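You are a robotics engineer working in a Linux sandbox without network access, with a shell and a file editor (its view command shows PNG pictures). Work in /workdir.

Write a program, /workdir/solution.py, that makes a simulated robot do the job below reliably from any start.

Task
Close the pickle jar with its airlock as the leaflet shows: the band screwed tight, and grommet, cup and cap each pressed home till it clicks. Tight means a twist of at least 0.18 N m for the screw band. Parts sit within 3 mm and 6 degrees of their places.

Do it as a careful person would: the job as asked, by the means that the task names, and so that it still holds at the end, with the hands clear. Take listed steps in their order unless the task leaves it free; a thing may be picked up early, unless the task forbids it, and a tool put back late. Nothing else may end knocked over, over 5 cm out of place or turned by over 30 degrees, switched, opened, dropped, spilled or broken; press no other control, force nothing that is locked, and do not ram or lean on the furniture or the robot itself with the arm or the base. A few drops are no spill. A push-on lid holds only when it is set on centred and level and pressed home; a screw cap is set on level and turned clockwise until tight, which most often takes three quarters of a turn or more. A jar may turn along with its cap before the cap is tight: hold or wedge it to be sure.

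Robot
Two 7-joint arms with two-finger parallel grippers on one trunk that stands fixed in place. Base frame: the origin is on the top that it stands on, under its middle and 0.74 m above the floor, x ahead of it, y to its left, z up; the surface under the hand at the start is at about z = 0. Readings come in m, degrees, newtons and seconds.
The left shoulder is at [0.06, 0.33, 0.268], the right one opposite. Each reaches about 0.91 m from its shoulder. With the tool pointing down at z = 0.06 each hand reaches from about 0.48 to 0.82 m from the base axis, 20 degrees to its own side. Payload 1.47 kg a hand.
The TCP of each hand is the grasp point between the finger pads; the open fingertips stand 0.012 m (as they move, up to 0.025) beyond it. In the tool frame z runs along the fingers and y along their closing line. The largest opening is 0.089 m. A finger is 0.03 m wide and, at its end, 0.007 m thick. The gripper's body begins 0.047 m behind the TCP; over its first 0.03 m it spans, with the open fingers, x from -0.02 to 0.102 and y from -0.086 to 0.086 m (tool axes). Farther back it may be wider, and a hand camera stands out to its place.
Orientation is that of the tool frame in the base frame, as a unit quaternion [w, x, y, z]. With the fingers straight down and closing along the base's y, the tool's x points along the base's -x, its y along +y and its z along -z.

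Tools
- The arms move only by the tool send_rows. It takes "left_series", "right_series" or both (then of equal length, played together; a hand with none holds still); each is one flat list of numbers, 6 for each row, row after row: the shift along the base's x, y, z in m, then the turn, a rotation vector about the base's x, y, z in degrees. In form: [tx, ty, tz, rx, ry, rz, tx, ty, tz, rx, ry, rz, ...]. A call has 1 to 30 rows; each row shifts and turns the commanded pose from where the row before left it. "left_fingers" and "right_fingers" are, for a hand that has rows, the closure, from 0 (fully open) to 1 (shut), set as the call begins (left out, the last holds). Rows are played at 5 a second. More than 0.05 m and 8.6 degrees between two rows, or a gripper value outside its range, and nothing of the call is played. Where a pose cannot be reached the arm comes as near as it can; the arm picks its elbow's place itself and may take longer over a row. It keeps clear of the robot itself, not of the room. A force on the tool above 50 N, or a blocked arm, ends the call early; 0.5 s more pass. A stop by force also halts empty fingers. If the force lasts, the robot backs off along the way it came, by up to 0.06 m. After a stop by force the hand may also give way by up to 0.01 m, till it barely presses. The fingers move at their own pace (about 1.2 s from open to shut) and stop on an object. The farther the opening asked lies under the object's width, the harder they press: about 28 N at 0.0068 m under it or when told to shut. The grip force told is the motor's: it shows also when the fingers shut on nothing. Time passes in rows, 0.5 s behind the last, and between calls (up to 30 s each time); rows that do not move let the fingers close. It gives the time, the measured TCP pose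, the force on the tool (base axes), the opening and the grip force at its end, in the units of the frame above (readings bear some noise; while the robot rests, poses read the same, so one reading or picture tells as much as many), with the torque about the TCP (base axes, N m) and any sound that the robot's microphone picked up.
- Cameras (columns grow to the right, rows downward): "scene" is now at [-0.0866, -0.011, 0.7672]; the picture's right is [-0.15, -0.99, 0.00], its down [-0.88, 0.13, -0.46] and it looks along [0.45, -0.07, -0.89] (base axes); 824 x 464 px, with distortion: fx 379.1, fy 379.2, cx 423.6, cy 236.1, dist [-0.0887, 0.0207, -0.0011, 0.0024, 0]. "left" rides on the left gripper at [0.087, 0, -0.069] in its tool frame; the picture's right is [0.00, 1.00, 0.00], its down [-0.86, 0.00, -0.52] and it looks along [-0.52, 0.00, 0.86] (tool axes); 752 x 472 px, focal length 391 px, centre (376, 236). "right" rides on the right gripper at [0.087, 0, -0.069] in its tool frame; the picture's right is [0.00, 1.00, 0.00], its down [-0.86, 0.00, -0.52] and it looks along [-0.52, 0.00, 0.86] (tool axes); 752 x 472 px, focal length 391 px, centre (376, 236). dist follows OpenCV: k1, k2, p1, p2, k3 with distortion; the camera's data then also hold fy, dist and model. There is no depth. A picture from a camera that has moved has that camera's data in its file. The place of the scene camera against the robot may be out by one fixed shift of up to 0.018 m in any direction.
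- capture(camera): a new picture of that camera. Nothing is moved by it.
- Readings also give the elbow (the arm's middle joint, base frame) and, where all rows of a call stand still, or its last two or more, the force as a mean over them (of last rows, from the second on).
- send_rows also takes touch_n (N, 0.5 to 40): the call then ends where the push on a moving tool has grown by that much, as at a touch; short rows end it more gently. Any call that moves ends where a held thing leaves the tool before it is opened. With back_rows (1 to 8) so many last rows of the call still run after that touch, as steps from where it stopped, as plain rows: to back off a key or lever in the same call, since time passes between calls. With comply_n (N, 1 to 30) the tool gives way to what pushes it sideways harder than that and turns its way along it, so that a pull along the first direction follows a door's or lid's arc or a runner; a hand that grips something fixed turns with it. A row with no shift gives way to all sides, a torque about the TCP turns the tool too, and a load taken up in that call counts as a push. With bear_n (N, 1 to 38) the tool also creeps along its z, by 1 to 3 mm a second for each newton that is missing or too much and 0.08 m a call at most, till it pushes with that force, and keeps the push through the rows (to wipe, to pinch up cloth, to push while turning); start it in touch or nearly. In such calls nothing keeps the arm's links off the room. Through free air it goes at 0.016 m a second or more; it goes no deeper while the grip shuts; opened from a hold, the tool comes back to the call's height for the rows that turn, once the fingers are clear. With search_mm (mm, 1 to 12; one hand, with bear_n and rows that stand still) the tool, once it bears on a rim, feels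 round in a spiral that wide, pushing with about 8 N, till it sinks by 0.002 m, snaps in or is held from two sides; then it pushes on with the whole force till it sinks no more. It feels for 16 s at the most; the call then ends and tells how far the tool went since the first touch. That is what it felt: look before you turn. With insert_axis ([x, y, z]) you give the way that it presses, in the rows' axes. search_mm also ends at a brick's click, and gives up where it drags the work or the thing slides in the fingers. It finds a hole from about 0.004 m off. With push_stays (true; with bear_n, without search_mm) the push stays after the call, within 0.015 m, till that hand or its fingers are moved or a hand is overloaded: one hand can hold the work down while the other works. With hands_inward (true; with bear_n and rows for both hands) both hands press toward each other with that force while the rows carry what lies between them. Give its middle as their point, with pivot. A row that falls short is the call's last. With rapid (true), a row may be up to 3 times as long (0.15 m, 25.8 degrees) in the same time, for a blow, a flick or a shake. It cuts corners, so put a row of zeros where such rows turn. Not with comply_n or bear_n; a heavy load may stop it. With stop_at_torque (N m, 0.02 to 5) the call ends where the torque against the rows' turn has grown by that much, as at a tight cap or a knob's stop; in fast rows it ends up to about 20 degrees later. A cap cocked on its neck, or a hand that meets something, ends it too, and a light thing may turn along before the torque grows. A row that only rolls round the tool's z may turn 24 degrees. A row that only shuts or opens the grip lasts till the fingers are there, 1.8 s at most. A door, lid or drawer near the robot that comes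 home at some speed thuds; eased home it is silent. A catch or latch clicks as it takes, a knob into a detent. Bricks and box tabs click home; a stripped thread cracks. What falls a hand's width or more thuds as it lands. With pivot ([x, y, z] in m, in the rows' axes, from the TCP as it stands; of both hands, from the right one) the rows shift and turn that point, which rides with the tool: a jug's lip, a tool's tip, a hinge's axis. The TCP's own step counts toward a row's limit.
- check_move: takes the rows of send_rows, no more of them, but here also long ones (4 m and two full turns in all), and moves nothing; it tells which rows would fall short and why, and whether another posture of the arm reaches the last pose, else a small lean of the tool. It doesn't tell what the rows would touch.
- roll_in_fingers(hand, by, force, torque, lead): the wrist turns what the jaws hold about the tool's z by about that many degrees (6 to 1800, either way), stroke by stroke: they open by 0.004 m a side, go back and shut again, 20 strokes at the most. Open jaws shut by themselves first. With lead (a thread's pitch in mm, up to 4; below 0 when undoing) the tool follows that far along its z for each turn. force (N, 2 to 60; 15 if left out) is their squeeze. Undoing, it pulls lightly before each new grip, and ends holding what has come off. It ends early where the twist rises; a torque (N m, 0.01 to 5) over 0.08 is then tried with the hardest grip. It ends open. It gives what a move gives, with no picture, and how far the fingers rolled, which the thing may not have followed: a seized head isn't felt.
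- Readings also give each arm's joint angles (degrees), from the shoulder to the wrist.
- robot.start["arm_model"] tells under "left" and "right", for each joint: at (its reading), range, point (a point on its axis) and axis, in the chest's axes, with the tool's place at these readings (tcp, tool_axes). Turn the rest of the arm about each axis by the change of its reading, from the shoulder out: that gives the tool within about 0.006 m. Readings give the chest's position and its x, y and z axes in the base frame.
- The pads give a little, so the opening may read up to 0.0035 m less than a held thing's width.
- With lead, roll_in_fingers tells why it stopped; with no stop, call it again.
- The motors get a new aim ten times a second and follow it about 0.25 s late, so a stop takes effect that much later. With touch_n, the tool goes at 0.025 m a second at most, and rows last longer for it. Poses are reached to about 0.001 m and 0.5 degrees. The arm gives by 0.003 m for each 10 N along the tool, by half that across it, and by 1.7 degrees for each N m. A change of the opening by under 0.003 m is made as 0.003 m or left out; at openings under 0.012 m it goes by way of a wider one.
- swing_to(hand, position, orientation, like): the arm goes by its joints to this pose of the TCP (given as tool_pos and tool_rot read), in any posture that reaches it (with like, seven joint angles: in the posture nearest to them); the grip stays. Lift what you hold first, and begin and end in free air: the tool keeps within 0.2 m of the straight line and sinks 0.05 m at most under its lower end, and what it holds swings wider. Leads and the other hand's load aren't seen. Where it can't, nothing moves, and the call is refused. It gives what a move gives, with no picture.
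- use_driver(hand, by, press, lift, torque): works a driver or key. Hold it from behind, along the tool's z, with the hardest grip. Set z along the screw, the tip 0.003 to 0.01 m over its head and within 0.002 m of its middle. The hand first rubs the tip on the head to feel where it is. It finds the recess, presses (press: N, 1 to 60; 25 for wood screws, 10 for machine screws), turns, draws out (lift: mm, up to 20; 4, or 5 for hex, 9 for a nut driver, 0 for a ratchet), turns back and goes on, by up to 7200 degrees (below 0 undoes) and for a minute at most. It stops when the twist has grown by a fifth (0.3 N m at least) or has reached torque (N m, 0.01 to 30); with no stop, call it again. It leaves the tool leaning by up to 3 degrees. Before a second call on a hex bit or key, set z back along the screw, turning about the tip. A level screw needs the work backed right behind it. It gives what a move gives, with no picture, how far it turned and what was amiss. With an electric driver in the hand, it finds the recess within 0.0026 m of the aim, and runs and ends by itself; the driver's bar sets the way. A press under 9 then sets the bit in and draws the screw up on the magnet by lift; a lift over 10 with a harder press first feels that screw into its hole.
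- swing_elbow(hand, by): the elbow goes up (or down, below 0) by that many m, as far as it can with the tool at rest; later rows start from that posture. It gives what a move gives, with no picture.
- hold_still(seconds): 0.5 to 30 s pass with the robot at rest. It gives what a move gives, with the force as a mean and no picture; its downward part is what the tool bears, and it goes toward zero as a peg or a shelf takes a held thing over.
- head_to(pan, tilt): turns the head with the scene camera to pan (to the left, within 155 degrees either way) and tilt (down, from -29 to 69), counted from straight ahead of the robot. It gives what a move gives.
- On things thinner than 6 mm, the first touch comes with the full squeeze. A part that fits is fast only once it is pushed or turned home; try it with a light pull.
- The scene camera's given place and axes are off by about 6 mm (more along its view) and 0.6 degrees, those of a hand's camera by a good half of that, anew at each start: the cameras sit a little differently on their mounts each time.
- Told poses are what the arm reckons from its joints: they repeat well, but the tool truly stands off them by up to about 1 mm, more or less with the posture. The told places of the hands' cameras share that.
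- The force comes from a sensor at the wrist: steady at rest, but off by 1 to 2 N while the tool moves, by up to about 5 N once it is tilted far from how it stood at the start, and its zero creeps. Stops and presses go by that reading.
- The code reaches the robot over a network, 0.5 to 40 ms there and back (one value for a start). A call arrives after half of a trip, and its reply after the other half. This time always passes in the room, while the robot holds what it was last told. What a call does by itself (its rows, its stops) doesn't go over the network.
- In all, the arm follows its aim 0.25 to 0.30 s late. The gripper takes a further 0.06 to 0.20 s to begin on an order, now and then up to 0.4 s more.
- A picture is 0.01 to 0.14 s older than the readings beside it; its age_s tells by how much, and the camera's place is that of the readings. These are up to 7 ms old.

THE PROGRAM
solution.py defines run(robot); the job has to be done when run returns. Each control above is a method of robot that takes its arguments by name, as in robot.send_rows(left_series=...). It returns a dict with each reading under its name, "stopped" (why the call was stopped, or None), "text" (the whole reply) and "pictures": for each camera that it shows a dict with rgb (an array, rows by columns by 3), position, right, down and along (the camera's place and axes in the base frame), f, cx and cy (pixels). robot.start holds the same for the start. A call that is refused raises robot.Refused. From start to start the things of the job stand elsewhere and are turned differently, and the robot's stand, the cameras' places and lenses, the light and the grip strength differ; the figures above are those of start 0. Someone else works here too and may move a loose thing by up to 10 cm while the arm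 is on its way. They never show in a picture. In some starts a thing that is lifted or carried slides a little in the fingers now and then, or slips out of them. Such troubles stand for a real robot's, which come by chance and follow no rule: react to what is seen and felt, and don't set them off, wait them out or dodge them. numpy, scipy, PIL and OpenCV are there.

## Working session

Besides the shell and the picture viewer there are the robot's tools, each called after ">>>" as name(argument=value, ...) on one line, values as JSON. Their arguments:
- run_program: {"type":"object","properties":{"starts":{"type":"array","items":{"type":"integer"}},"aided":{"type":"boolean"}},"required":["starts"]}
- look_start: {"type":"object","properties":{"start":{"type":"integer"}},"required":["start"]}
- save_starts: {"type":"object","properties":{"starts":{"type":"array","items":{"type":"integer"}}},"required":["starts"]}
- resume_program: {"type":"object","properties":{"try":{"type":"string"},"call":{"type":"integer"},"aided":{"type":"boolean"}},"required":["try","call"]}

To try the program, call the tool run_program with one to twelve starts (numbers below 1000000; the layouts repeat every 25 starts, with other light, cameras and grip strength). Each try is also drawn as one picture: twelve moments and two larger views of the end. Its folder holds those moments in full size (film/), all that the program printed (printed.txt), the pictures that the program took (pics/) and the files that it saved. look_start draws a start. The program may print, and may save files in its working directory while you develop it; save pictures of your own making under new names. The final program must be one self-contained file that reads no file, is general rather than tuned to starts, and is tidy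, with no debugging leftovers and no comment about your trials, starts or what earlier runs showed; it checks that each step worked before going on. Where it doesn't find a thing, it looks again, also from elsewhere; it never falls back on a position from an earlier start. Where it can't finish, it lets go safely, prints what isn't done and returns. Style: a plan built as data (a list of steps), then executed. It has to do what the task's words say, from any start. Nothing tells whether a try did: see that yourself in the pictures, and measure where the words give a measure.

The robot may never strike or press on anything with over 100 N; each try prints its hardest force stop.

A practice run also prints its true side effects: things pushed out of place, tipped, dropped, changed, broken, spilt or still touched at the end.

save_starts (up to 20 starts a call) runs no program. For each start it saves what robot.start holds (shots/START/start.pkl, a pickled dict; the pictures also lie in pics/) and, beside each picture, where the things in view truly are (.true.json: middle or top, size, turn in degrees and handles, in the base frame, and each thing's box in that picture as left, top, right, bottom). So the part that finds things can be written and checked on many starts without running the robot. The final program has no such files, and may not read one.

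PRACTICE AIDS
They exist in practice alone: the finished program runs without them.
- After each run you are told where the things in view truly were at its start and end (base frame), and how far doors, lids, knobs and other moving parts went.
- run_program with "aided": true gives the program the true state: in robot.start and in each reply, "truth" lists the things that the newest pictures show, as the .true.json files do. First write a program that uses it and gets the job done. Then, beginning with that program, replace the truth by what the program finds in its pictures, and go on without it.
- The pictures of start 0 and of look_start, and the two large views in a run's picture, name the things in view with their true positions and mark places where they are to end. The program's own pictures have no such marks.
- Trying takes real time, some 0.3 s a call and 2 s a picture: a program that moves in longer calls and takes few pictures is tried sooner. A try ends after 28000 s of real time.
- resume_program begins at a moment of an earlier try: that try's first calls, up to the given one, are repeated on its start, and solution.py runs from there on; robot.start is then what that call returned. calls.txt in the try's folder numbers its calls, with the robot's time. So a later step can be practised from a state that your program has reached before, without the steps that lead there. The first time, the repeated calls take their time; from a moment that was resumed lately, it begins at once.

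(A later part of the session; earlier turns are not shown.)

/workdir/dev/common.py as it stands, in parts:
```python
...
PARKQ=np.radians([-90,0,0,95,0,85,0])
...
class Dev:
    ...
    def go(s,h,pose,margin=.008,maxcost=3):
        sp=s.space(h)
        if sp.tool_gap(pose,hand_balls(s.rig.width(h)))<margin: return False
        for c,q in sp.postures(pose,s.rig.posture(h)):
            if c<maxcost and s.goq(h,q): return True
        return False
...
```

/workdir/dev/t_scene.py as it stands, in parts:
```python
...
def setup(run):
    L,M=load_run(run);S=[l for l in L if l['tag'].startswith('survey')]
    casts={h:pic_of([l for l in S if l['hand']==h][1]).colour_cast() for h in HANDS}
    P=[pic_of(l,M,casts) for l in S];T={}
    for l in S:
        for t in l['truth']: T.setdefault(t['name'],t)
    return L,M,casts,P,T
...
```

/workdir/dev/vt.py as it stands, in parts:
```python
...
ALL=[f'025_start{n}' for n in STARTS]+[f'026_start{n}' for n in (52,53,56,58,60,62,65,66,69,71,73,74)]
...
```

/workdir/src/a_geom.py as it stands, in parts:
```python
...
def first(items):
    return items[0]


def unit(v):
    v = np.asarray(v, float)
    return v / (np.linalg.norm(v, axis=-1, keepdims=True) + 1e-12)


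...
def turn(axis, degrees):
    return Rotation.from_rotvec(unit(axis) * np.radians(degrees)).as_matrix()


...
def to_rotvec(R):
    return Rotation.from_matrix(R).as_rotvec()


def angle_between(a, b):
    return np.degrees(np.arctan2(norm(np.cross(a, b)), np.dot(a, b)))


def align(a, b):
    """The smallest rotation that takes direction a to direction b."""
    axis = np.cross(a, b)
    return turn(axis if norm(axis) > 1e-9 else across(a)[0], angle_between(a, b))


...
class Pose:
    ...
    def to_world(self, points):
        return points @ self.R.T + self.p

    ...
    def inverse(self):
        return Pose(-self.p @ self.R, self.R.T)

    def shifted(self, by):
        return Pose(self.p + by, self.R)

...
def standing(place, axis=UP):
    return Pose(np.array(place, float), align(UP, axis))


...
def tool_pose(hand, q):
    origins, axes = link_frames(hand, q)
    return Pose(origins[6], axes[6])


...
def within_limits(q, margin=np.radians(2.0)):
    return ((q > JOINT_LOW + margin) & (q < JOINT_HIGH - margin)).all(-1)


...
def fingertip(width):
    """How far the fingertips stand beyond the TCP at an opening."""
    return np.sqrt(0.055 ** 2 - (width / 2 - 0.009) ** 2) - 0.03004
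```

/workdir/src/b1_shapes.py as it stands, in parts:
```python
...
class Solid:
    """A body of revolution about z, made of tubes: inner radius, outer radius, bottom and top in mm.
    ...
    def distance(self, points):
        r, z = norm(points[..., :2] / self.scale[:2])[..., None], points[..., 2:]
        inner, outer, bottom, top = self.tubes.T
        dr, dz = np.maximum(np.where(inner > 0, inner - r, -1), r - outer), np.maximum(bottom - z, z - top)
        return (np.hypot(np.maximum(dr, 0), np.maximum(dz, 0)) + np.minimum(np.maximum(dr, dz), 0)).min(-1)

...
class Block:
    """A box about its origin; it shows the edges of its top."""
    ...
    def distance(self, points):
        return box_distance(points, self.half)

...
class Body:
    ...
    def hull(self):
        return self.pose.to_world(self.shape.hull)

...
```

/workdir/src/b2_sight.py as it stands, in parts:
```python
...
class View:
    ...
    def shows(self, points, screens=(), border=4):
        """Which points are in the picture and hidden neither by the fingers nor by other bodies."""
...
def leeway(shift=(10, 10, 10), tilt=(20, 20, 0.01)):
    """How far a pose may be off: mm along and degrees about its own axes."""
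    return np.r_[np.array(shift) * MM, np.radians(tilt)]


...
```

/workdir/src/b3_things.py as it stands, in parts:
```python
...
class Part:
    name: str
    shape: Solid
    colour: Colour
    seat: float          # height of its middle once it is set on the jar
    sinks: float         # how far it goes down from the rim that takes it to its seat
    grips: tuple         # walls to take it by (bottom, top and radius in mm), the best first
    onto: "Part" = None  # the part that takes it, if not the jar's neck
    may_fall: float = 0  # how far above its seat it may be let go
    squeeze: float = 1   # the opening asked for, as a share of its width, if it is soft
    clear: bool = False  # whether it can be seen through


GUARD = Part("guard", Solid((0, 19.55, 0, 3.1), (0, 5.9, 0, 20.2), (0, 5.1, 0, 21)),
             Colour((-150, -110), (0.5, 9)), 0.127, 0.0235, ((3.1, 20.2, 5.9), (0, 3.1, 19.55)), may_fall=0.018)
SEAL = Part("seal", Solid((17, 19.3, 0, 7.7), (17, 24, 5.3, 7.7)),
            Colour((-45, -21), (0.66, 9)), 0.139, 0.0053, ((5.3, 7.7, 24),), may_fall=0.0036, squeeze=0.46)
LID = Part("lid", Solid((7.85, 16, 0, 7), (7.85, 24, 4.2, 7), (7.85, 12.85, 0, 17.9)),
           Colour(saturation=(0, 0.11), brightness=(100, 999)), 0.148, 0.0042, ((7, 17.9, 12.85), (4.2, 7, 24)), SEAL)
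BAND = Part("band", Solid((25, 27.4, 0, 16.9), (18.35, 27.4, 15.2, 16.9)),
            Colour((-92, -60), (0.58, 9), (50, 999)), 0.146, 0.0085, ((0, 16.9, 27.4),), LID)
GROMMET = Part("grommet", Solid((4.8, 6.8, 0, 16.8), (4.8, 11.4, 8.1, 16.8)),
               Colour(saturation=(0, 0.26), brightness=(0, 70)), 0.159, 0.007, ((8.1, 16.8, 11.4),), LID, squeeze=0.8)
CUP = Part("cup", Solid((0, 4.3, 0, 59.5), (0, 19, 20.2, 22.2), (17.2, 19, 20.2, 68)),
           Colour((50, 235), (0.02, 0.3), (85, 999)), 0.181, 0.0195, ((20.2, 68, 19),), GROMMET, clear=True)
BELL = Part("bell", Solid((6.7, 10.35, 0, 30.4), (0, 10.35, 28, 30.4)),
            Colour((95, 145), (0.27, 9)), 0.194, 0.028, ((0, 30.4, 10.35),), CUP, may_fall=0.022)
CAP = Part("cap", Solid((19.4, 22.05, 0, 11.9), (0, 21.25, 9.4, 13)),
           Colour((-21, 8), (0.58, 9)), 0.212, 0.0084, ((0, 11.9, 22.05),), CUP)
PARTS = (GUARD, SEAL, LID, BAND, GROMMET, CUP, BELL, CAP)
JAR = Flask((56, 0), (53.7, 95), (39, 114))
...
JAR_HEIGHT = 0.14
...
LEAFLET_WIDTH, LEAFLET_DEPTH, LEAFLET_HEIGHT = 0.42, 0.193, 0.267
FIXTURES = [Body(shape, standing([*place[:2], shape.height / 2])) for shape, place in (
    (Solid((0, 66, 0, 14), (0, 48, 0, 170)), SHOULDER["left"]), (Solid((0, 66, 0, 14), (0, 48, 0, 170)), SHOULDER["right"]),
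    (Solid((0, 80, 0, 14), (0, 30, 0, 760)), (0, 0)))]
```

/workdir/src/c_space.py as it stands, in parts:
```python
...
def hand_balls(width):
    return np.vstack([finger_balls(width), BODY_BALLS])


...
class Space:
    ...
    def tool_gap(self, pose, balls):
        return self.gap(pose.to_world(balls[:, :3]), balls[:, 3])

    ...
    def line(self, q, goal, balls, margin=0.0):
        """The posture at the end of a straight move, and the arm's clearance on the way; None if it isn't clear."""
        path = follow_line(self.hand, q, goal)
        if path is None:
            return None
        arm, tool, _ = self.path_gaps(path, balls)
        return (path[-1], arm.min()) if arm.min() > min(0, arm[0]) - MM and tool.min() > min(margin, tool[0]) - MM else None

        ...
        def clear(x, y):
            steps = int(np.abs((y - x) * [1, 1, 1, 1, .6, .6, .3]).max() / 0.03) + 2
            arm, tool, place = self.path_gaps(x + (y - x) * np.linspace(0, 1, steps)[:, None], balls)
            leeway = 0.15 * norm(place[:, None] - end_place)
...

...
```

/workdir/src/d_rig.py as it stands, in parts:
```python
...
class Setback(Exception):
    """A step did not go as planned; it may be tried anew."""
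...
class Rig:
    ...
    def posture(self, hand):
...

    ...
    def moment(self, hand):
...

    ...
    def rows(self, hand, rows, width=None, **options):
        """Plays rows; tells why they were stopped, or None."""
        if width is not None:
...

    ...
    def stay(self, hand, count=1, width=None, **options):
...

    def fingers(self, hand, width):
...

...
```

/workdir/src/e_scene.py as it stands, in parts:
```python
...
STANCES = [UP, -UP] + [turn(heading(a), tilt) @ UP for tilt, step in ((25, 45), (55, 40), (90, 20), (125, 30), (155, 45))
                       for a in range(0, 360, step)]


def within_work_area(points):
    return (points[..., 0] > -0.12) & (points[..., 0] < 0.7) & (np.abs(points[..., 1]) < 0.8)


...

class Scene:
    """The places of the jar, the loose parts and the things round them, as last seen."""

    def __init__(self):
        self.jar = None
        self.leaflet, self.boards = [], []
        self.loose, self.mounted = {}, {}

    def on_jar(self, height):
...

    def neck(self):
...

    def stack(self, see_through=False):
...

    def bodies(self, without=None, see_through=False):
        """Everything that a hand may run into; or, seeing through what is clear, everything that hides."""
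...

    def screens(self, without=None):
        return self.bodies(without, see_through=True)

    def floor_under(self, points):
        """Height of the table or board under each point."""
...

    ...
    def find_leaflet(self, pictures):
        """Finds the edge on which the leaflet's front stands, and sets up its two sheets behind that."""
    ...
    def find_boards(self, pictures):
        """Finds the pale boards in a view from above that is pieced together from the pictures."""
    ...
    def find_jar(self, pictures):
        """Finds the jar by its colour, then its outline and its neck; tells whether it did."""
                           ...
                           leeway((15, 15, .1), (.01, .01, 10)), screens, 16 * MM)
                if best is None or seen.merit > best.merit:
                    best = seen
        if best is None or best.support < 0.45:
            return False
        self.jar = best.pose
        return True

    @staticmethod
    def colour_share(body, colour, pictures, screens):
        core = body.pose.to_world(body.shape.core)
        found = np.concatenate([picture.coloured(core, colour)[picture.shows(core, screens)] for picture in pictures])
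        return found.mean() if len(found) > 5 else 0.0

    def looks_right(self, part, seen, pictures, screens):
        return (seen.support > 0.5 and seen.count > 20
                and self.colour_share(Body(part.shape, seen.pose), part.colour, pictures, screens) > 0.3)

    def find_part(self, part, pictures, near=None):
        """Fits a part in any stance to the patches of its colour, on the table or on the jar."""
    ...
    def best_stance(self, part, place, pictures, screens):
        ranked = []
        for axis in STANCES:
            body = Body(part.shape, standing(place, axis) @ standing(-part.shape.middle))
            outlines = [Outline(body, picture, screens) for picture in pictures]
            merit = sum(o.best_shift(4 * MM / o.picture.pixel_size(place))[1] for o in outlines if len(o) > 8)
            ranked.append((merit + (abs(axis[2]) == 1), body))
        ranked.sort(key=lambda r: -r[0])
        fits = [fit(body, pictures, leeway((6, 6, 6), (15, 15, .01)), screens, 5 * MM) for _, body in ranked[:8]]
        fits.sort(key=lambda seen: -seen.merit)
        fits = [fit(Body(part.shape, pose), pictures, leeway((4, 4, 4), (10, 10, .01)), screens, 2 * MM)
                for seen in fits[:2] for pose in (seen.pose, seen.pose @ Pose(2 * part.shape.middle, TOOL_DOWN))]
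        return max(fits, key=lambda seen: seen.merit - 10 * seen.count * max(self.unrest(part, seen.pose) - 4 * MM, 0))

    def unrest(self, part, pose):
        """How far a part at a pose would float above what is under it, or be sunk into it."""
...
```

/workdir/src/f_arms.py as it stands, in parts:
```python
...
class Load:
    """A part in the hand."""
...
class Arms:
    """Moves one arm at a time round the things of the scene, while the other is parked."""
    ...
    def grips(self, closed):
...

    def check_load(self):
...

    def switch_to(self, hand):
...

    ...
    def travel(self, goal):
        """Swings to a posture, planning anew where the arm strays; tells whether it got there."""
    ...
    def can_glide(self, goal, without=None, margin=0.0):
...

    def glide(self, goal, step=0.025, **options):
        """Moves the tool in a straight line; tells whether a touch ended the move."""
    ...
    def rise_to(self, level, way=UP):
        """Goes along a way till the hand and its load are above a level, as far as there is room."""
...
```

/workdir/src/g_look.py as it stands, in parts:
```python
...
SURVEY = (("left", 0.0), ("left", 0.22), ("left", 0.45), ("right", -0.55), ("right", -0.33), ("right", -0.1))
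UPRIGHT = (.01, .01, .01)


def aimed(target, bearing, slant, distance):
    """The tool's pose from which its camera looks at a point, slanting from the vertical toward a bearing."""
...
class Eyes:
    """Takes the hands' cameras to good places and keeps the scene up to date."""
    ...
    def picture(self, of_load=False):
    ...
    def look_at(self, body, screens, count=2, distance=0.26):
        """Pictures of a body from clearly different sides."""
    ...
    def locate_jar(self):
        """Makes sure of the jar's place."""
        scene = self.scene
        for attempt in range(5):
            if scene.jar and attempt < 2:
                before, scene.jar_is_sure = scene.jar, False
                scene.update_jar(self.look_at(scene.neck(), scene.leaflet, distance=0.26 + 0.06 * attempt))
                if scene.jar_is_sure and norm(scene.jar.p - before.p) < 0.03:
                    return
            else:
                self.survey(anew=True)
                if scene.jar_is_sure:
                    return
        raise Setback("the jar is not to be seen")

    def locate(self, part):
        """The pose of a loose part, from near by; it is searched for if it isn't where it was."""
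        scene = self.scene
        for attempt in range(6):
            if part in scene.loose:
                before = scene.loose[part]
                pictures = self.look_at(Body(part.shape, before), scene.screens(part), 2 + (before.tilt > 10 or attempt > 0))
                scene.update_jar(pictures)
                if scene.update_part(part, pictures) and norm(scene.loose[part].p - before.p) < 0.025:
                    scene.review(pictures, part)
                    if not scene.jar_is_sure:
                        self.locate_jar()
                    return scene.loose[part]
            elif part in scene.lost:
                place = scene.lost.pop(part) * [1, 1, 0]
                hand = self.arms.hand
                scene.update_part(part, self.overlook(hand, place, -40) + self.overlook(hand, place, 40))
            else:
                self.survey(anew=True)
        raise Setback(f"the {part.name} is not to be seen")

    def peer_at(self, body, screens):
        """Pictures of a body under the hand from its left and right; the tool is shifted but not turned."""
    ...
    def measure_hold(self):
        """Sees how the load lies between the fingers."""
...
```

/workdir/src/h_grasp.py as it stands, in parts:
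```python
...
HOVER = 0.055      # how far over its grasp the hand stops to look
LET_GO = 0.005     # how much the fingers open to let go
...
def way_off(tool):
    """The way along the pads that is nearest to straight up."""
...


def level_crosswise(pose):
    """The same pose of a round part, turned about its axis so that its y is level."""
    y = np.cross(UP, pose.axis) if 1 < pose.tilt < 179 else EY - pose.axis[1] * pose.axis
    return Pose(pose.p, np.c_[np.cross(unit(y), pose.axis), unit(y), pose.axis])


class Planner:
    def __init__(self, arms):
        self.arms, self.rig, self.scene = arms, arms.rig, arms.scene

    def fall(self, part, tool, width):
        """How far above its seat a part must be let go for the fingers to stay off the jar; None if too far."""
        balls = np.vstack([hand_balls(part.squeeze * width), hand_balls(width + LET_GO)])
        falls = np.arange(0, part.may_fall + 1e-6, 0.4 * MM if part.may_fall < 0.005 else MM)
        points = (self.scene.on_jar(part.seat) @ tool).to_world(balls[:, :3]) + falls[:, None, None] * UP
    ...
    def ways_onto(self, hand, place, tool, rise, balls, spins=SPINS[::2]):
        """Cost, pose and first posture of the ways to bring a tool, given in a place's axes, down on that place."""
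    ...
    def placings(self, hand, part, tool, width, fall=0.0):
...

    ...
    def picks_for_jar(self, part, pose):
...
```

```bash
cd /workdir/src; python3 - <<'E'
s=open('b3_things.py').read()
s=s.replace("""    squeeze: float = 1   # the opening asked for, as a share of its width, if it is soft
    clear: bool = False  # whether it can be seen through
""","""    pinch: float = 0.008  # how far under its width the fingers are sent
    squeeze: float = 1   # the share of its width that is left then
    clear: bool = False  # whether it can be seen through
    rests: float = 0     # the tilt at which it is laid on the table
""")
s=s.replace("may_fall=0.0036, squeeze=0.46","may_fall=0.0036, pinch=0.048, squeeze=0.46").replace("GROMMET, clear=True","GROMMET, clear=True, rests=90")
s+='''ALL_LOW_THINGS = Body(Block(3, 3, 0.3), standing([0, 0, 0]))
ANY_LEAFLET = Body(Block(0.4, 1, 2 * LEAFLET_HEIGHT), standing([0.56, 0, 0]))
'''
open('b3_things.py','w').write(s)

s=open('h_grasp.py').read()
i=s.index('def level_crosswise');j=s.index('class Planner')
lc=s[i:j];s=s[:i]+s[j:]
s+='''
    def layings(self, hand, part, tool, width):
        """Cost, pose and first posture of ways to lay a part on a free spot, as nearly at rest as may be."""
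        space, balls = self.arms.space(hand), hand_balls(width + LET_GO)
        spots = np.array(list(product(np.arange(0.14, 0.5, 0.02), np.arange(-0.5, 0.51, 0.02), [0.008])))
        room = np.min([body.distance(spots) for body in self.scene.obstacles(part)], 0)
        reach = np.array([norm((spots - SHOULDER[side])[:, :2]) for side in HANDS])
        merit, places = 20 * np.minimum(room, 0.09) - np.abs(reach - 0.38).max(0), []
        for _ in range(5):
            places.append(spots[merit.argmax()] * [1, 1, 0])
            merit[norm(spots - places[-1]) < 0.08] = -np.inf
        for off in range(0, 91, 15):
            found = []
            for tilt in {sign * (part.rests + more) for sign in (1, -1) for more in (off, -off)}:
                lying = Pose(np.zeros(3), turn(tool.R[:, 1], tilt))
                lift = MM - Body(part.shape, lying).hull()[:, 2].min()
                low = ((lying @ tool).to_world(balls[:, :3])[:, 2] - balls[:, 3]).min()
                if low + lift > -0.004:
                    held = lying.shifted(max(lift, 3 * MM - low) * UP) @ tool
                    found += [way for place in places for way in self.ways_onto(hand, standing(place), held, 0.06, balls)
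                              if space.tool_gap(way[1], balls) > 2 * MM]
            if found:
                return sorted(found, key=first)
        return []

    def picks_for_table(self, part, pose):
        """Ways to pick up a part that can't go on the jar as it lies, so as to lay it down better."""
        def handicap(grasp):
            lean = angle_between(grasp.tool.axis, -UP)
            return max(0, abs(lean - part.rests) - 50) / 10

        return self.picks(part, pose, handicap, lambda hand, grasp, _: 0.0)
'''
open('h_grasp.py','w').write(s)

s=open('e_scene.py').read()
s=s.replace("class Scene:",lc+"class Scene:")
s=s.replace("""        self.jar = None
""","""        self.jar, self.jar_is_sure = None, False
""").replace("""        self.loose, self.mounted = {}, {}
""","""        self.loose = {}     # the poses of parts that are not on their seats
        self.lost = {}      # where parts that have gone were last
        self.mounted = {}   # the heights of the parts on the jar
""")
s=s.replace('''    def screens(self''','''    def obstacles(self, without=None):
        unseen = [ALL_LOW_THINGS] * (self.jar is None) + [ANY_LEAFLET] * (not self.leaflet)
        return self.bodies(without) + FIXTURES + unseen

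    def tower(self):
        """The jar's neck and all that is on it, as one body."""
        feet = [(body.pose.p[2] - body.shape.height / 2) / MM for body in self.stack()]
        shape = Solid(*[(inner, outer, round(bottom + foot - min(feet), 1), round(top + foot - min(feet), 1))
                        for body, foot in zip(self.stack(), feet) for inner, outer, bottom, top in body.shape.given])
        return Body(shape, self.on_jar(min(feet) * MM + shape.height / 2 - self.jar.p[2]))

    def screens(self''')
s=s.replace('''    @staticmethod
    def colour_share''','''    def fit_tower(self, pictures, wobble=0.8 * MM):
        """Sets the jar's place by its neck and what is on it, if they show near where they should."""
        tower = self.tower()
        seen = fit(tower, pictures, leeway((6, 6, 1), UPRIGHT), self.leaflet, 8 * MM, wobble)
        if seen.count < 60 or seen.support < 0.45:
            return False
        self.jar, self.jar_is_sure = self.jar.shifted((seen.pose.p - tower.pose.p) * [1, 1, 0]), True
        return True

    def update_jar(self, pictures):
        """Confirms the jar where it was or finds it elsewhere; notes if there is a doubt."""
        before, should_show = self.jar, False
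        if not pictures or before and self.fit_tower(pictures):
            return
        if before:
            seen = fit(Body(JAR, before), pictures, leeway((3, 3, .1), (.01, .01, 5)), self.leaflet, 5 * MM)
            should_show = seen.count > 60
            if should_show and seen.support > 0.45:
                return
        found = self.find_jar(pictures)
        if not (found and self.fit_tower(pictures)):
            self.jar = before or self.jar
            self.jar_is_sure &= not (found or should_show)

    @staticmethod
    def colour_share''')
s=s.replace("seen.merit - 10 * seen.count * max(self.unrest(part, seen.pose) - 4 * MM, 0)","seen.merit - 40 * seen.count * max(self.unrest(part, seen.pose) - 4 * MM, 0)")
s=s.replace("def within_work_area","UPRIGHT = (.01, .01, .01)\n\n\ndef within_work_area").replace("45))\n                       for a in range(0, 360, step)]\n\n\nUPRIGHT","45))\n                       for a in range(0, 360, step)]\nUPRIGHT")
s+='''
    def refit(self, part, pose, pictures):
        """Fits a part near a pose, flat on the table or a board if it nearly is; None if it isn't there."""
        start, slack = level_crosswise(pose), leeway((2, 2, 2), (3, 3, .01))
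        spin, tilt = start.inverse() @ pose, 90 * round(pose.tilt / 90)
        flat = start.turned(align(pose.axis, unit(pose.axis * ([1, 1, 0] if tilt == 90 else UP))))
        lift = self.floor_under(pose.p[None])[0] - Body(part.shape, flat).hull()[:, 2].min()
        if abs(pose.tilt - tilt) < 6 and abs(lift) < 5 * MM:
            start = flat.shifted(lift * UP)
            slack = leeway((.3, 3, 3), (4, .1, .01)) if tilt == 90 else leeway((3, 3, .3), UPRIGHT)
        screens = self.screens(part)
        seen = fit(Body(part.shape, start), pictures, slack, screens, 5 * MM, swell=0.2 * MM)
        return seen.pose @ spin if self.looks_right(part, seen, pictures, screens, 0.38) else None

    def update_part(self, part, pictures):
        seen = pictures and self.find_part(part, pictures, self.loose[part].p if part in self.loose else None)
        if seen:
            self.loose[part] = self.refit(part, seen.pose, pictures) or seen.pose
        return bool(seen)

    def review(self, pictures, but):
        """Looks for the loose parts that these pictures should show and do not."""
        for part, pose in list(self.loose.items()):
            body, screens = Body(part.shape, pose), self.screens(part)
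            showing = [picture for picture in pictures if picture.shows(body.hull(), screens).mean() > 0.6]
            if part is not but and showing and self.colour_share(body, part.colour, showing, screens) < 0.2:
                self.update_part(part, pictures)

    def is_seated(self, part, pose):
        off = pose.p - self.on_jar(self.mounted.get(part, part.seat)).p
        return norm(off[:2]) < 2.6 * MM and abs(off[2]) < 2.4 * MM and pose.tilt < 5.5

    def mount(self, part):
        self.loose.pop(part, None)
        self.mounted[part] = part.seat

    def unmount(self, part):
        """Notes that a part, and so all that came after it, may not be on its seat."""
        for later in PARTS[PARTS.index(part):]:
            if later in self.mounted:
                self.loose[later] = self.on_jar(self.mounted.pop(later))
'''
s=s.replace("""    def looks_right(self, part, seen, pictures, screens):
        return (seen.support > 0.5 and""","""    def looks_right(self, part, seen, pictures, screens, support=0.5):
        return (seen.support > support and""")
open('e_scene.py','w').write(s)
s=open('g_look.py').read()
s=s.replace("UPRIGHT = (.01, .01, .01)\n","")
s=s.replace("""                    return scene.loose[part]
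            elif part in scene.lost:""","""                    return scene.loose[part]
                if scene.loose[part] is before:
                    scene.lost[part] = scene.loose.pop(part).p
            elif part in scene.lost:""")
s=s.replace("scene.update_jar(self.look_at(scene.neck(), scene.leaflet","scene.update_jar(self.look_at(scene.tower(), scene.leaflet")
open('g_look.py','w').write(s)
E
cat > i_job.py <<'E'


# ----------------------------------------------------------------------------------------------
# The steps of the job
# ----------------------------------------------------------------------------------------------
TIGHT = 0.18            # N m, as the task asks
FIRM = 0.38             # N m, what the band is turned to
BAND_TRAVEL = 0.007
PRESS_LIMIT = 47.0      # N


class Job:
    def __init__(self, robot):
        self.rig, self.scene = Rig(robot), Scene()
        self.arms = Arms(self.rig, self.scene)
        self.eyes, self.planner = Eyes(self.arms), Planner(self.arms)
        self.surveyed, self.checked, self.fastened = False, False, set()

    @property
    def hand(self):
        return self.arms.hand

    def survey(self):
        self.arms.hand = "right"
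        self.arms.switch_to("left")
        self.eyes.survey()
        self.eyes.locate_jar()
        self.surveyed = True

    def mount(self, part):
        """Finds a part, picks it up, sets it on its seat and sees that it is there."""
        if self.arms.load and self.arms.load.part is not part:
            self.lay_down()
        for _ in range(3):
            if self.arms.load:
                break
            pose = self.eyes.locate(part)
            if self.scene.is_seated(part, pose):
                return self.scene.mount(part)
            picks = self.planner.picks_for_jar(part, pose)
            self.take(part, picks or self.planner.picks_for_table(part, pose))
            if not picks:
                self.lay_down()
        if not self.arms.load:
            raise Setback(f"the {part.name} does not lie so that it can go on the jar")
        self.set_on(part)
        self.see_seated(part)

    def take(self, part, picks):
        arms, rig = self.arms, self.rig
        for pick in picks[:8]:
            arms.switch_to(pick.hand)
            self.open_to(pick.opening)
            goal = pick.pose @ pick.grasp.tool
            if arms.travel(pick.posture) and arms.can_glide(goal):
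                break
        else:
            raise Setback(f"no hand can get at the {part.name}")
        if arms.glide(goal.shifted(HOVER * way_off(goal)), touch_n=6):
            raise Setback(f"something is in the way above the {part.name}")
        pose = self.scene.refit(part, pick.pose, [self.eyes.picture()])
        if pose is None:
            raise Setback(f"the {part.name} is no longer where it was")
        self.scene.loose[part], goal, width = pose, pose @ pick.grasp.tool, pick.grasp.width
        arms.glide(goal.shifted(0.7 * HOVER * way_off(goal)))
        if self.feel_to(goal, 1.5 * MM) > 1.5 * MM:
            raise Setback(f"the fingers met something beside the {part.name}")
        hold = arms.pose().inverse() @ pose
        rig.fingers(self.hand, width - part.pinch)
        if not arms.grips(part.squeeze * width):
            rig.fingers(self.hand, pick.opening)
            raise Setback(f"the fingers missed the {part.name}")
        hold = Pose(hold.p * [1, 0, 1], align(hold.R[:, 1], EY) @ hold.R)
        arms.load = Load(part, hold, width, rig.width(self.hand))
        del self.scene.loose[part]
        arms.glide(goal.shifted(HOVER * way_off(goal)), 0.008)
        self.eyes.measure_hold()
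        arms.rise_to(self.top() + 0.02)

    def top(self):
        return self.scene.tower().hull()[:, 2].max() if self.scene.jar else JAR_HEIGHT

    def open_to(self, width):
        if abs(self.rig.width(self.hand) - width) > 0.002:
            self.rig.fingers(self.hand, width)

    def feel_to(self, goal, step=MM):
        """Moves gently toward a pose till something resists; tells how much of the way is left."""
        free = self.rig.force(self.hand)
        for touch in (3.5, 3.5, 5):
            if not self.arms.glide(goal, step, touch_n=touch) or norm(self.rig.force(self.hand) - free) > 1.5:
                break
        return norm(self.arms.pose().p - goal.p)

    def come_over(self, ways):
        """Goes to the start of the first way down that the arm can take; gives its goal, or None."""
        for _, goal, q in ways[:5]:
            if self.arms.travel(q) and self.arms.space().line(self.arms.posture(), goal, NO_BALLS):
                return goal
        return None

    def see_on_jar(self, part):
        """Measures a part that should be on the jar, or the jar's neck, from where the hand is."""
        scene = self.scene
        height = scene.mounted.get(part, part.seat) if part else None
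        others = [Body(p.shape, scene.on_jar(h)) for p, h in scene.mounted.items() if p is not part and not p.clear]
        body = Body(part.shape, scene.on_jar(height)) if part else scene.neck()
        screens = others + [scene.neck()] * (part in (GUARD, SEAL))
        pictures = self.eyes.peer_at(body, screens)
        if not pictures:
            raise Setback("there is no view of the jar's top")
        before = scene.jar
        if not scene.fit_tower(pictures, 0.2 * MM):
            scene.jar_is_sure = False
        body = Body(body.shape, body.pose.shifted(scene.jar.p - before.p))
        seen = fit(body, pictures, leeway((3, 3, 1.5), (2, 2, .01) if part else UPRIGHT), screens, 4 * MM, 0.2 * MM)
        good = seen.support > 0.4 and (part is None or scene.is_seated(part, seen.pose))
        return seen.pose if good else None

    def set_on(self, part):
        """Brings the part in the hand onto its seat and lets it go."""
        arms, rig, scene, load = self.arms, self.rig, self.scene, self.arms.load
        if not scene.jar_is_sure:
            self.eyes.locate_jar()
        fall = self.planner.fall(part, load.hold.inverse(), load.width)
        goal = fall is not None and self.come_over(self.planner.placings(self.hand, part, load.hold.inverse(), load.width, fall))
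        if not goal:
            self.lay_down()
            raise Setback(f"the {part.name} can't go on the jar as it is held")
        base = self.see_on_jar(part.onto)
        if base is None:
            if scene.jar_is_sure and part.onto and part.onto not in self.fastened:
                scene.unmount(part.onto)
            raise Setback(f"the seat of the {part.name} is not where it was")
        rim = part.seat + part.sinks - part.shape.height / 2
        seat = (base.p + base.axis * (rim - base.p[2])) * [1, 1, 0] + part.seat * UP

        def tool_at(height):
            held = goal @ load.hold
            return Pose(seat + height * UP, align(held.axis, UP) @ held.R) @ load.hold.inverse()

        def height():
            return (arms.pose() @ load.hold).p[2] - seat[2]

        arms.glide(tool_at(part.sinks + 0.016))
        self.eyes.measure_hold()
        fall = self.planner.fall(part, load.hold.inverse(), load.width)
        if fall is None:
            raise Setback(f"the {part.name} has slid in the fingers")
        arms.glide(tool_at(part.sinks + 0.005), 0.004)
        snaps, blocked = rig.snaps, (fall + part.sinks) / 2
        self.feel_to(tool_at(fall - 2.5 * MM * (fall < 5 * MM)))
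        if height() > blocked:
            rig.stay(self.hand, 5, bear_n=8, search_mm=3, insert_axis=[0, 0, -1])
            arms.check_load()
            if height() > blocked:
                raise Setback(f"the {part.name} does not go down on its seat")
            arms.glide(arms.pose().shifted(max(fall - height(), 0.5 * MM) * UP), 2 * MM)
        self.let_go(scene.on_jar(part.seat))
        if rig.snaps > snaps:
            self.fastened.add(part)

    def let_go(self, pose):
        load = self.arms.load
        self.rig.fingers(self.hand, load.width + LET_GO)
        self.arms.load, self.scene.loose[load.part] = None, pose
        self.withdraw()

    def withdraw(self):
        """Takes the hand up from where it has worked."""
        self.arms.rise_to(max([self.top()] + [Body(part.shape, pose).hull()[:, 2].max()
                                              for part, pose in self.scene.loose.items()]) + 0.02, way_off(self.arms.pose()))

    def see_seated(self, part):
        if self.see_on_jar(part) is None and part not in self.fastened:
            raise Setback(f"the {part.name} is not seen on its seat")
        self.scene.mount(part)

    def lay_down(self):
        """Lays the part in the hand on a free spot of the table."""
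        load = self.arms.load
        goal = self.come_over(self.planner.layings(self.hand, load.part, load.hold.inverse(), load.width))
        if goal is None:
            raise Setback(f"there is no place to lay the {load.part.name}")
        self.feel_to(goal, 2 * MM)
        self.let_go(self.arms.pose() @ load.hold)

    def reach_over(self, part, opening, ways_for):
        """Brings the better placed hand over a part on the jar and measures it; gives the way's goal and the part's pose."""
        if self.arms.load:
            self.lay_down()
        if not self.scene.jar_is_sure:
            self.eyes.locate_jar()
        options = {hand: ways_for(hand) for hand in HANDS}
        for hand in sorted(HANDS, key=lambda h: options[h][0][0] + 0.7 * (h != self.hand) if options[h] else np.inf):
            if options[hand]:
                self.arms.switch_to(hand)
                self.open_to(opening)
                goal = self.come_over(options[hand])
                if goal:
                    pose = self.see_on_jar(part)
                    if pose is None:
                        if self.scene.jar_is_sure:
                            self.scene.unmount(part)
                        raise Setback(f"the {part.name} is not seen on its seat")
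                    return goal, pose
        raise Setback(f"no hand can get over the {part.name}")

    def press(self, part, opening):
        """Presses on a part's top with the fingertips, harder by degrees, till it clicks."""
        rig, arms = self.rig, self.arms
        tool = Pose((part.shape.height / 2 + fingertip(opening)) * UP, TOOL_DOWN)
        goal, pose = self.reach_over(part, opening, lambda hand: self.planner.ways_onto(
            hand, self.scene.on_jar(part.seat), tool, 0.025, hand_balls(opening)))
        goal = Pose(pose.to_world(tool.p * UP), goal.R)
        arms.glide(goal.shifted(0.012 * UP))
        snaps = rig.snaps
        if not MM < self.feel_to(goal.shifted(-0.005 * UP)) < 0.009:
            raise Setback(f"the fingertips did not meet the {part.name} where they should")
        for force in (12, 20, 29, 38):
            if rig.snaps == snaps:
                rig.stay(self.hand, 8, bear_n=force)
        for _ in range(12):
            if rig.snaps > snaps or rig.force(self.hand)[2] > PRESS_LIMIT or rig.rows(self.hand, [0, 0, -MM, 0, 0, 0] + [0] * 6):
                break
        clicked = rig.snaps > snaps
        arms.glide(goal.shifted(0.025 * UP), 0.005)
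        if not clicked:
            raise Setback(f"the {part.name} did not click")
        self.fastened.add(part)
        self.scene.mounted[part] = part.seat - MM

    def screw(self, part):
        """Turns the band clockwise in strokes, bearing down so that the jar stays put, till the wrist feels it tight."""
        rig, arms = self.rig, self.arms
        width = 2 * part.shape.radius
        opening, tool = width + 0.014, Pose((fingertip(width) + 2.5 * MM - part.shape.height / 2) * UP, TOOL_DOWN)
        goal, pose = self.reach_over(part, opening, lambda hand: self.planner.strokes(hand, part, tool, opening))
        goal = Pose(pose.p + tool.p, goal.R)
        arms.glide(goal.shifted(0.025 * UP))
        if self.feel_to(goal) > 1.5 * MM:
            raise Setback("the fingers met something beside the band")
        sweep = self.planner.sweep(self.hand, arms.posture(), opening)
        if sweep < 45:
            raise Setback("there is no room to turn the band")
        turned, snug = 0, False
        while turned < 1300:
            start, slack = arms.pose(), rig.moment(self.hand)[2]
            rig.fingers(self.hand, width - part.pinch)
            if not arms.grips(width):
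                rig.fingers(self.hand, opening)
                raise Setback("the fingers missed the band")
            if snug:
                rig.stay(self.hand, 5, bear_n=25)
                rig.rows(self.hand, [0, 0, 0, 0, 0, -1.0] * 20, bear_n=25, stop_at_torque=FIRM)
            else:
                stopped = rig.rows(self.hand, [0, 0, 0, 0, 0, -sweep / 30] * 30, bear_n=5, stop_at_torque=0.12)
            twist, sunk = rig.moment(self.hand)[2] - slack, start.p[2] - arms.pose().p[2]
            angle = np.degrees(-to_rotvec(arms.pose().R @ start.R.T)[2]) % 360
            print('stroke', snug, angle, twist, sunk, stopped)
            rig.fingers(self.hand, opening)
            turned += angle + 10
            self.scene.mounted[part] = max(arms.pose().p[2] - tool.p[2], part.seat - BAND_TRAVEL)
            if snug and twist > 1.5 * TIGHT:
                break
            snug = not snug and bool(stopped)
            rig.rows(self.hand, [0, 0, 0, 0, 0, angle / 12] * 12)
        else:
            raise Setback("the band does not come tight")
        self.withdraw()
        self.scene.mounted[part] = part.seat - BAND_TRAVEL
        if self.see_on_jar(part) is None:
            raise Setback("the band is stiff but not down")
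        self.fastened.add(part)

    def check(self):
        """Looks the whole airlock over from two sides."""
        self.scene.jar_is_sure = False
        self.eyes.locate_jar()
        self.checked = True

    def recover(self):
        try:
            self.withdraw()
        except (Setback, self.rig.robot.Refused) as trouble:
            print(f"While backing off: {trouble}")

    def finish(self):
        """Lets go of what is held, and takes the hands clear."""
        for action in (self.lay_down,) * bool(self.arms.load) + (self.withdraw, self.arms.park):
            try:
                action()
            except (Setback, self.rig.robot.Refused) as trouble:
                print(f"While finishing: {trouble}")


# ----------------------------------------------------------------------------------------------
# The plan
# ----------------------------------------------------------------------------------------------
@dataclass(eq=False)
class Step:
    words: str
    action: object
    arguments: tuple
    is_done: object
    tries: int = 6


def mounting(part):
    return Step(f"set the {part.name} on", Job.mount, (part,), lambda job: part in job.scene.mounted, 8)


def fastening(words, action, part, *more):
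    return Step(words, action, (part, *more), lambda job: part in job.fastened)


PLAN = [
    Step("find the jar and the parts", Job.survey, (), lambda job: job.surveyed, 2),
    mounting(GUARD),
    mounting(SEAL),
    mounting(LID),
    mounting(BAND),
    fastening("screw the band tight", Job.screw, BAND),
    mounting(GROMMET),
    fastening("press the grommet home", Job.press, GROMMET, 0.0),
    mounting(CUP),
    fastening("press the cup home", Job.press, CUP, 0.029),
    mounting(BELL),
    mounting(CAP),
    fastening("press the cap home", Job.press, CAP, 0.012),
    Step("look the airlock over", Job.check, (), lambda job: job.checked, 2),
]


def run(robot):
    job, tried = Job(robot), []
    while True:
        left = [step for step in PLAN if not step.is_done(job)]
        if not left or tried.count(left[0]) == left[0].tries:
            break
        tried.append(left[0])
        try:
            left[0].action(job, *left[0].arguments)
        except (Setback, robot.Refused) as trouble:
            print(f"Setback while trying to {left[0].words}: {trouble}")
            job.recover()
    job.finish()
    print("Not done: " + "; ".join(step.words for step in left) if left else "The jar is closed with its airlock.")
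E
cat >> h_grasp.py <<'E'

    def sweep(self, hand, q, opening):
        """How far, up to 170 degrees, a hand can turn clockwise where it is."""
        space, balls, pose = self.arms.space(hand), hand_balls(opening), tool_pose(hand, q)
        for angle in range(10, 180, 10):
            moved = space.line(q, pose.turned(turn(UP, -angle)), balls, 0.008)
            if not moved or not within_limits(moved[0], np.radians(6)):
                return angle - 10
            q = moved[0]
        return 170

    def strokes(self, hand, part, tool, opening):
        """Ways down on a part on the jar, those that leave most room for turning it first."""
        ways = self.ways_onto(hand, self.scene.on_jar(self.scene.mounted[part]), tool, 0.04, hand_balls(opening))
        sweeps = [self.sweep(hand, q, opening) for *_, q in ways]
        return sorted([(cost + 250 / sweep, goal, q) for (cost, goal, q), sweep in zip(ways, sweeps) if sweep > 50], key=first)
E
cat > ../dev/hooks.py <<'E'
"""dev wrapper: runs src with logging"""
import sys,pickle,time,traceback,glob,os
sys.path.insert(0,'/workdir/dev')
import numpy as np,cv2
np.set_printoptions(precision=1,suppress=True,linewidth=170)
TN={'guard':'pickle guard','seal':'rubber seal','lid':'airlock lid','band':'screw band','grommet':'rubber grommet','cup':'airlock cup','bell':'floating bell','cap':'vented cap'}
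def install(G):
    LOG=[];S=dict(truth={},fresh={},job=None,tag='',calls=0,t0=time.process_time())
    norm=G['norm']
    def P(*a): 
        j=S['job'];print(f"[{S['calls']}|{j.rig.state['time_s']:.0f}]",*a,flush=True)
    class Proxy:
        def __init__(s,r): s.r=r;s.start=r.start;s.Refused=r.Refused
        def __getattr__(s,n):
            f=getattr(s.r,n)
            def g(**k):
                try: r=f(**k)
                except s.r.Refused as e:
                    P('   refused',n,str(e)[:90]);raise
                S['calls']+=1
                if n=='capture':
                    S['fresh']={t['name']:t for t in r.get('truth') or []};S['truth'].update(S['fresh'])
                    rig=S['job'].rig;pic=dict(r['pictures'][k['camera']]);pic['png']=cv2.imencode('.jpg',pic.pop('rgb'),[1,97,cv2.IMWRITE_JPEG_SAMPLING_FACTOR,cv2.IMWRITE_JPEG_SAMPLING_FACTOR_444])[1]
                    LOG.append(dict(tag=S['tag'],call=S['calls'],hand=k['camera'],pic=pic,read={a:b for a,b in rig.state.items() if a not in('pictures','text','truth','arm_model')},truth=r.get('truth')))
                elif n=='send_rows' and (r['stopped'] or r.get('heard') or 'bear_n' in k):
                    h=S['job'].hand
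                    P('   rows',{a:b for a,b in k.items() if 'series' not in a and 'axis' not in a},'p',np.array(r[h+'_tool_pos'])*1000,'F',r[h+'_force'],'Mz',r[h+'_moment'][2],'w',r[h+'_width'],r.get('heard') or '',(r['stopped'] or '').split('; the comm')[0][-70:])
                elif r.get('heard') or r.get('stopped'): P('   ',n,r.get('heard'),r.get('stopped'))
                return r
            return g
    def err(name,pose,fresh=False):
        t=S['fresh' if fresh else 'truth'].get(TN.get(name,name))
        if pose is None: return 'NONE'+(f" true {np.array(t['centre'])*1000} {t['tilt']}" if t else '')
        if t is None: return f'{pose.p*1000} tilt {pose.tilt:.0f}'
        return f"err {(pose.p-t['centre'])*1000} tilt {pose.tilt:.0f}/{t['tilt']}"
    def wrap(cls,name,after=None,before=None):
        f=getattr(G[cls],name)
        def g(self,*a,**k):
            old=S['tag'];S['tag']=old+'/'+name+''.join(':'+x.name for x in a if isinstance(x,G['Part']))
            try:
                if before: before(self,*a)
                t=time.process_time();r=f(self,*a,**k)
                S['dt']=time.process_time()-t
                if after: after(self,r,*a)
                return r
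            finally: S['tag']=old
        setattr(G[cls],name,g);return f,g
    fits=[];fit0=G['fit']
    def fit(*a,**k):
        r=fit0(*a,**k);fits.append(r);del fits[:-8];return r
    G['fit']=fit
    def sup(k=-1): return f'sup {fits[k].support:.2f} n {fits[k].count}'
    i0=G['Job'].__init__
    def init(self,robot): S['job']=self;i0(self,robot)
    G['Job'].__init__=init
    def jar(sc): 
        t=S['truth'].get('pickle jar');return 'jar None' if sc.jar is None else f"jar {sc.jar.p[:2]*1000} sure {sc.jar_is_sure}"+(f" err {(sc.jar.p-t['centre'])[:2]*1000} yaw {t.get('yaw')}" if t else '')
    wrap('Eyes','survey',lambda s,r,*a:P('survey',jar(s.scene),[p.name for p in G['PARTS'] if p not in s.scene.loose and p not in s.scene.mounted],len(s.scene.boards),{h:round(m[1],2) for h,m in s.mounts.items()}))
    wrap('Eyes','locate_jar',lambda s,r:P('locate_jar',jar(s.scene)))
    wrap('Eyes','locate',lambda s,r,p:P('LOCATE',p.name,r.p*1000,err(p.name,r)))
    wrap('Eyes','measure_hold',lambda s,r:P(' hold',r,err(s.arms.load.part.name,s.arms.pose()@s.arms.load.hold,True),'in tool',s.arms.load.hold.p*1000,sup(-4),'slid %.2f'%max(f.support for f in fits[-3:])))
    def picks(s,r,part,*a):
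        if not r: return P(' NO PICKS')
        k=r[0];t=k.pose@k.grasp.tool
        P(f" picks {len(r)} {S['dt']:.0f}s {k.hand} cost {k.cost:.1f} lean {G['angle_between'](k.grasp.tool.axis,-G['UP'])*np.sign(k.grasp.tool.R[2,0]):.0f} at",k.grasp.tool.p*1000,f'w {k.grasp.width:.3f} open {k.opening:.3f} q',np.degrees(k.posture).round())
    wrap('Planner','picks',picks)
    wrap('Scene','refit',lambda s,r,part,*a:S['tag'].endswith('take:'+part.name+'/refit:'+part.name) and P(' hover',err(part.name,r,True),sup()))
    wrap('Job','see_on_jar',lambda s,r,part:P(' see',part and part.name,r is not None,err(part.name if part else 'pickle jar',fits[-1].pose,True),'off',(fits[-1].pose.p-s.scene.on_jar(s.scene.mounted.get(part,part.seat) if part else .1283).p)*1000,sup(),'tower',sup(-2)))
    wrap('Job','feel_to',lambda s,r,*a:P(' felt, left %.1f'%(r*1000)))
    for n in('take','set_on','lay_down'): wrap('Job',n)
    for n in('mount','press','screw','survey','check'):
        f,g=wrap('Job',n,before=lambda s,*a,n=n:P('==',n,*[x.name for x in a[:1]],'cpu %.0f'%(time.process_time()-S['t0'])))
        for st in G['PLAN']:
            if st.action is f: st.action=g
    def run(robot,prepare=None):
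        try:
            if prepare: prepare(G,S)
            G['run'](Proxy(robot))
        except Exception: traceback.print_exc(file=sys.stdout)
        finally: pickle.dump(LOG,open('log.pkl','wb'))
    return run
E
cat > ../solution.py <<'E'
import sys
sys.path.insert(0,'/workdir/dev')
from load import load
import hooks
run=hooks.install(load())
E
cp ../solution.py ../dev/solution_dev.py
cd ../dev; cat > t_plan.py <<'E'
from vt import *
from t_scene import TN,setup
np.set_printoptions(precision=1,suppress=True,linewidth=150)
class FakeRobot:
    start={**{h+'_joint angles':np.degrees(PARKQ) for h in HANDS},**{h+'_width':OPEN for h in HANDS}}
for run in ALL[int(sys.argv[1])::int(sys.argv[2])]:
    L,M,casts,P,T=setup(run);job=Job(FakeRobot());sc=job.scene
    sc.find_leaflet(P);sc.update_jar(P);sc.find_boards(P)
    for p in PARTS: sc.update_part(p,P)
    print(run,sc.jar.p*1000,sc.jar_is_sure)
    for p in PARTS:
        t=time.time();r=job.planner.picks_for_jar(p,sc.loose[p])
        if r:
            k=r[0];job.arms.hand=k.hand
            if len(sys.argv)>3 or k.cost>3.5 or sc.loose[p].tilt>10: print(f"  {p.name} tilt {sc.loose[p].tilt:.0f} n{len(r)} {time.time()-t:.0f}s {k.hand} cost {k.cost:.1f} lean {angle_between(k.grasp.tool.axis,-UP)*np.sign(k.grasp.tool.R[2,0]):.0f} at",k.grasp.tool.p*1000,f'g{k.grasp.cost:.1f} w {k.grasp.width:.3f} open {k.opening:.3f} fall {job.planner.fall(p,k.grasp.tool,k.grasp.width)*1000:.1f} q',np.degrees(k.posture).round(),flush=True)
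        else: print('  ',p.name,'NO PICK',sc.loose[p].p,sc.loose[p].tilt,time.time()-t,flush=True)
        sc.mount(p)
        if p is BAND: sc.mounted[p]-=.007
E
export OMP_NUM_THREADS=1; python3 t_plan.py 0 18 v
```

```text
025_start26 [169.1 104.3  -0. ] True
  guard tilt 0 n76 3s left cost 1.6 lean -30 at [-8.2  0.  23.7] g0.2 w 0.012 open 0.030 fall 9.0 q [ 22. -32.  -1. 154.   3.  88.   5.]
  seal tilt 0 n58 2s left cost 2.4 lean -15 at [ 5.4  0.  26.3] g0.5 w 0.048 open 0.066 fall 0.0 q [-30. -57.  17. 165.  13.  87. -10.]
  lid tilt 0 n72 2s left cost 1.5 lean -15 at [ 4.8  0.  27.2] g0.5 w 0.026 open 0.044 fall 0.0 q [-33. -45.  -0. 160.  -1.  80.  -3.]
  band tilt 0 n24 1s left cost 0.7 lean 0 at [ 0.   0.  18.5] g0.0 w 0.055 open 0.073 fall 0.0 q [-51. -45.   1. 163.   1.  62.  -5.]
  grommet tilt 0 n42 1s left cost 0.6 lean 0 at [ 0.   0.  24.8] g0.0 w 0.023 open 0.041 fall 0.0 q [ 64. -10.   3. 137.   1.  54.   7.]
  cup tilt 90 n4 1s left cost 2.1 lean -60 at [-14.8   0.   30.4] g0.0 w 0.038 open 0.056 fall 0.0 q [  42.   23.    7.   97.   16.   84. -146.]
  bell tilt 0 n44 1s left cost 1.3 lean 0 at [ 0.   0.  25.5] g0.0 w 0.021 open 0.039 fall 22.0 q [ 76.  14.   1. 106.  -0.  60. 122.]
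  cap tilt 24 n58 3s right cost 1.9 lean -15 at [ 6.8  0.  22.4] g0.5 w 0.044 open 0.062 fall 0.0 q [-47. -50.   3. 167.  21.  96.   8.]
```

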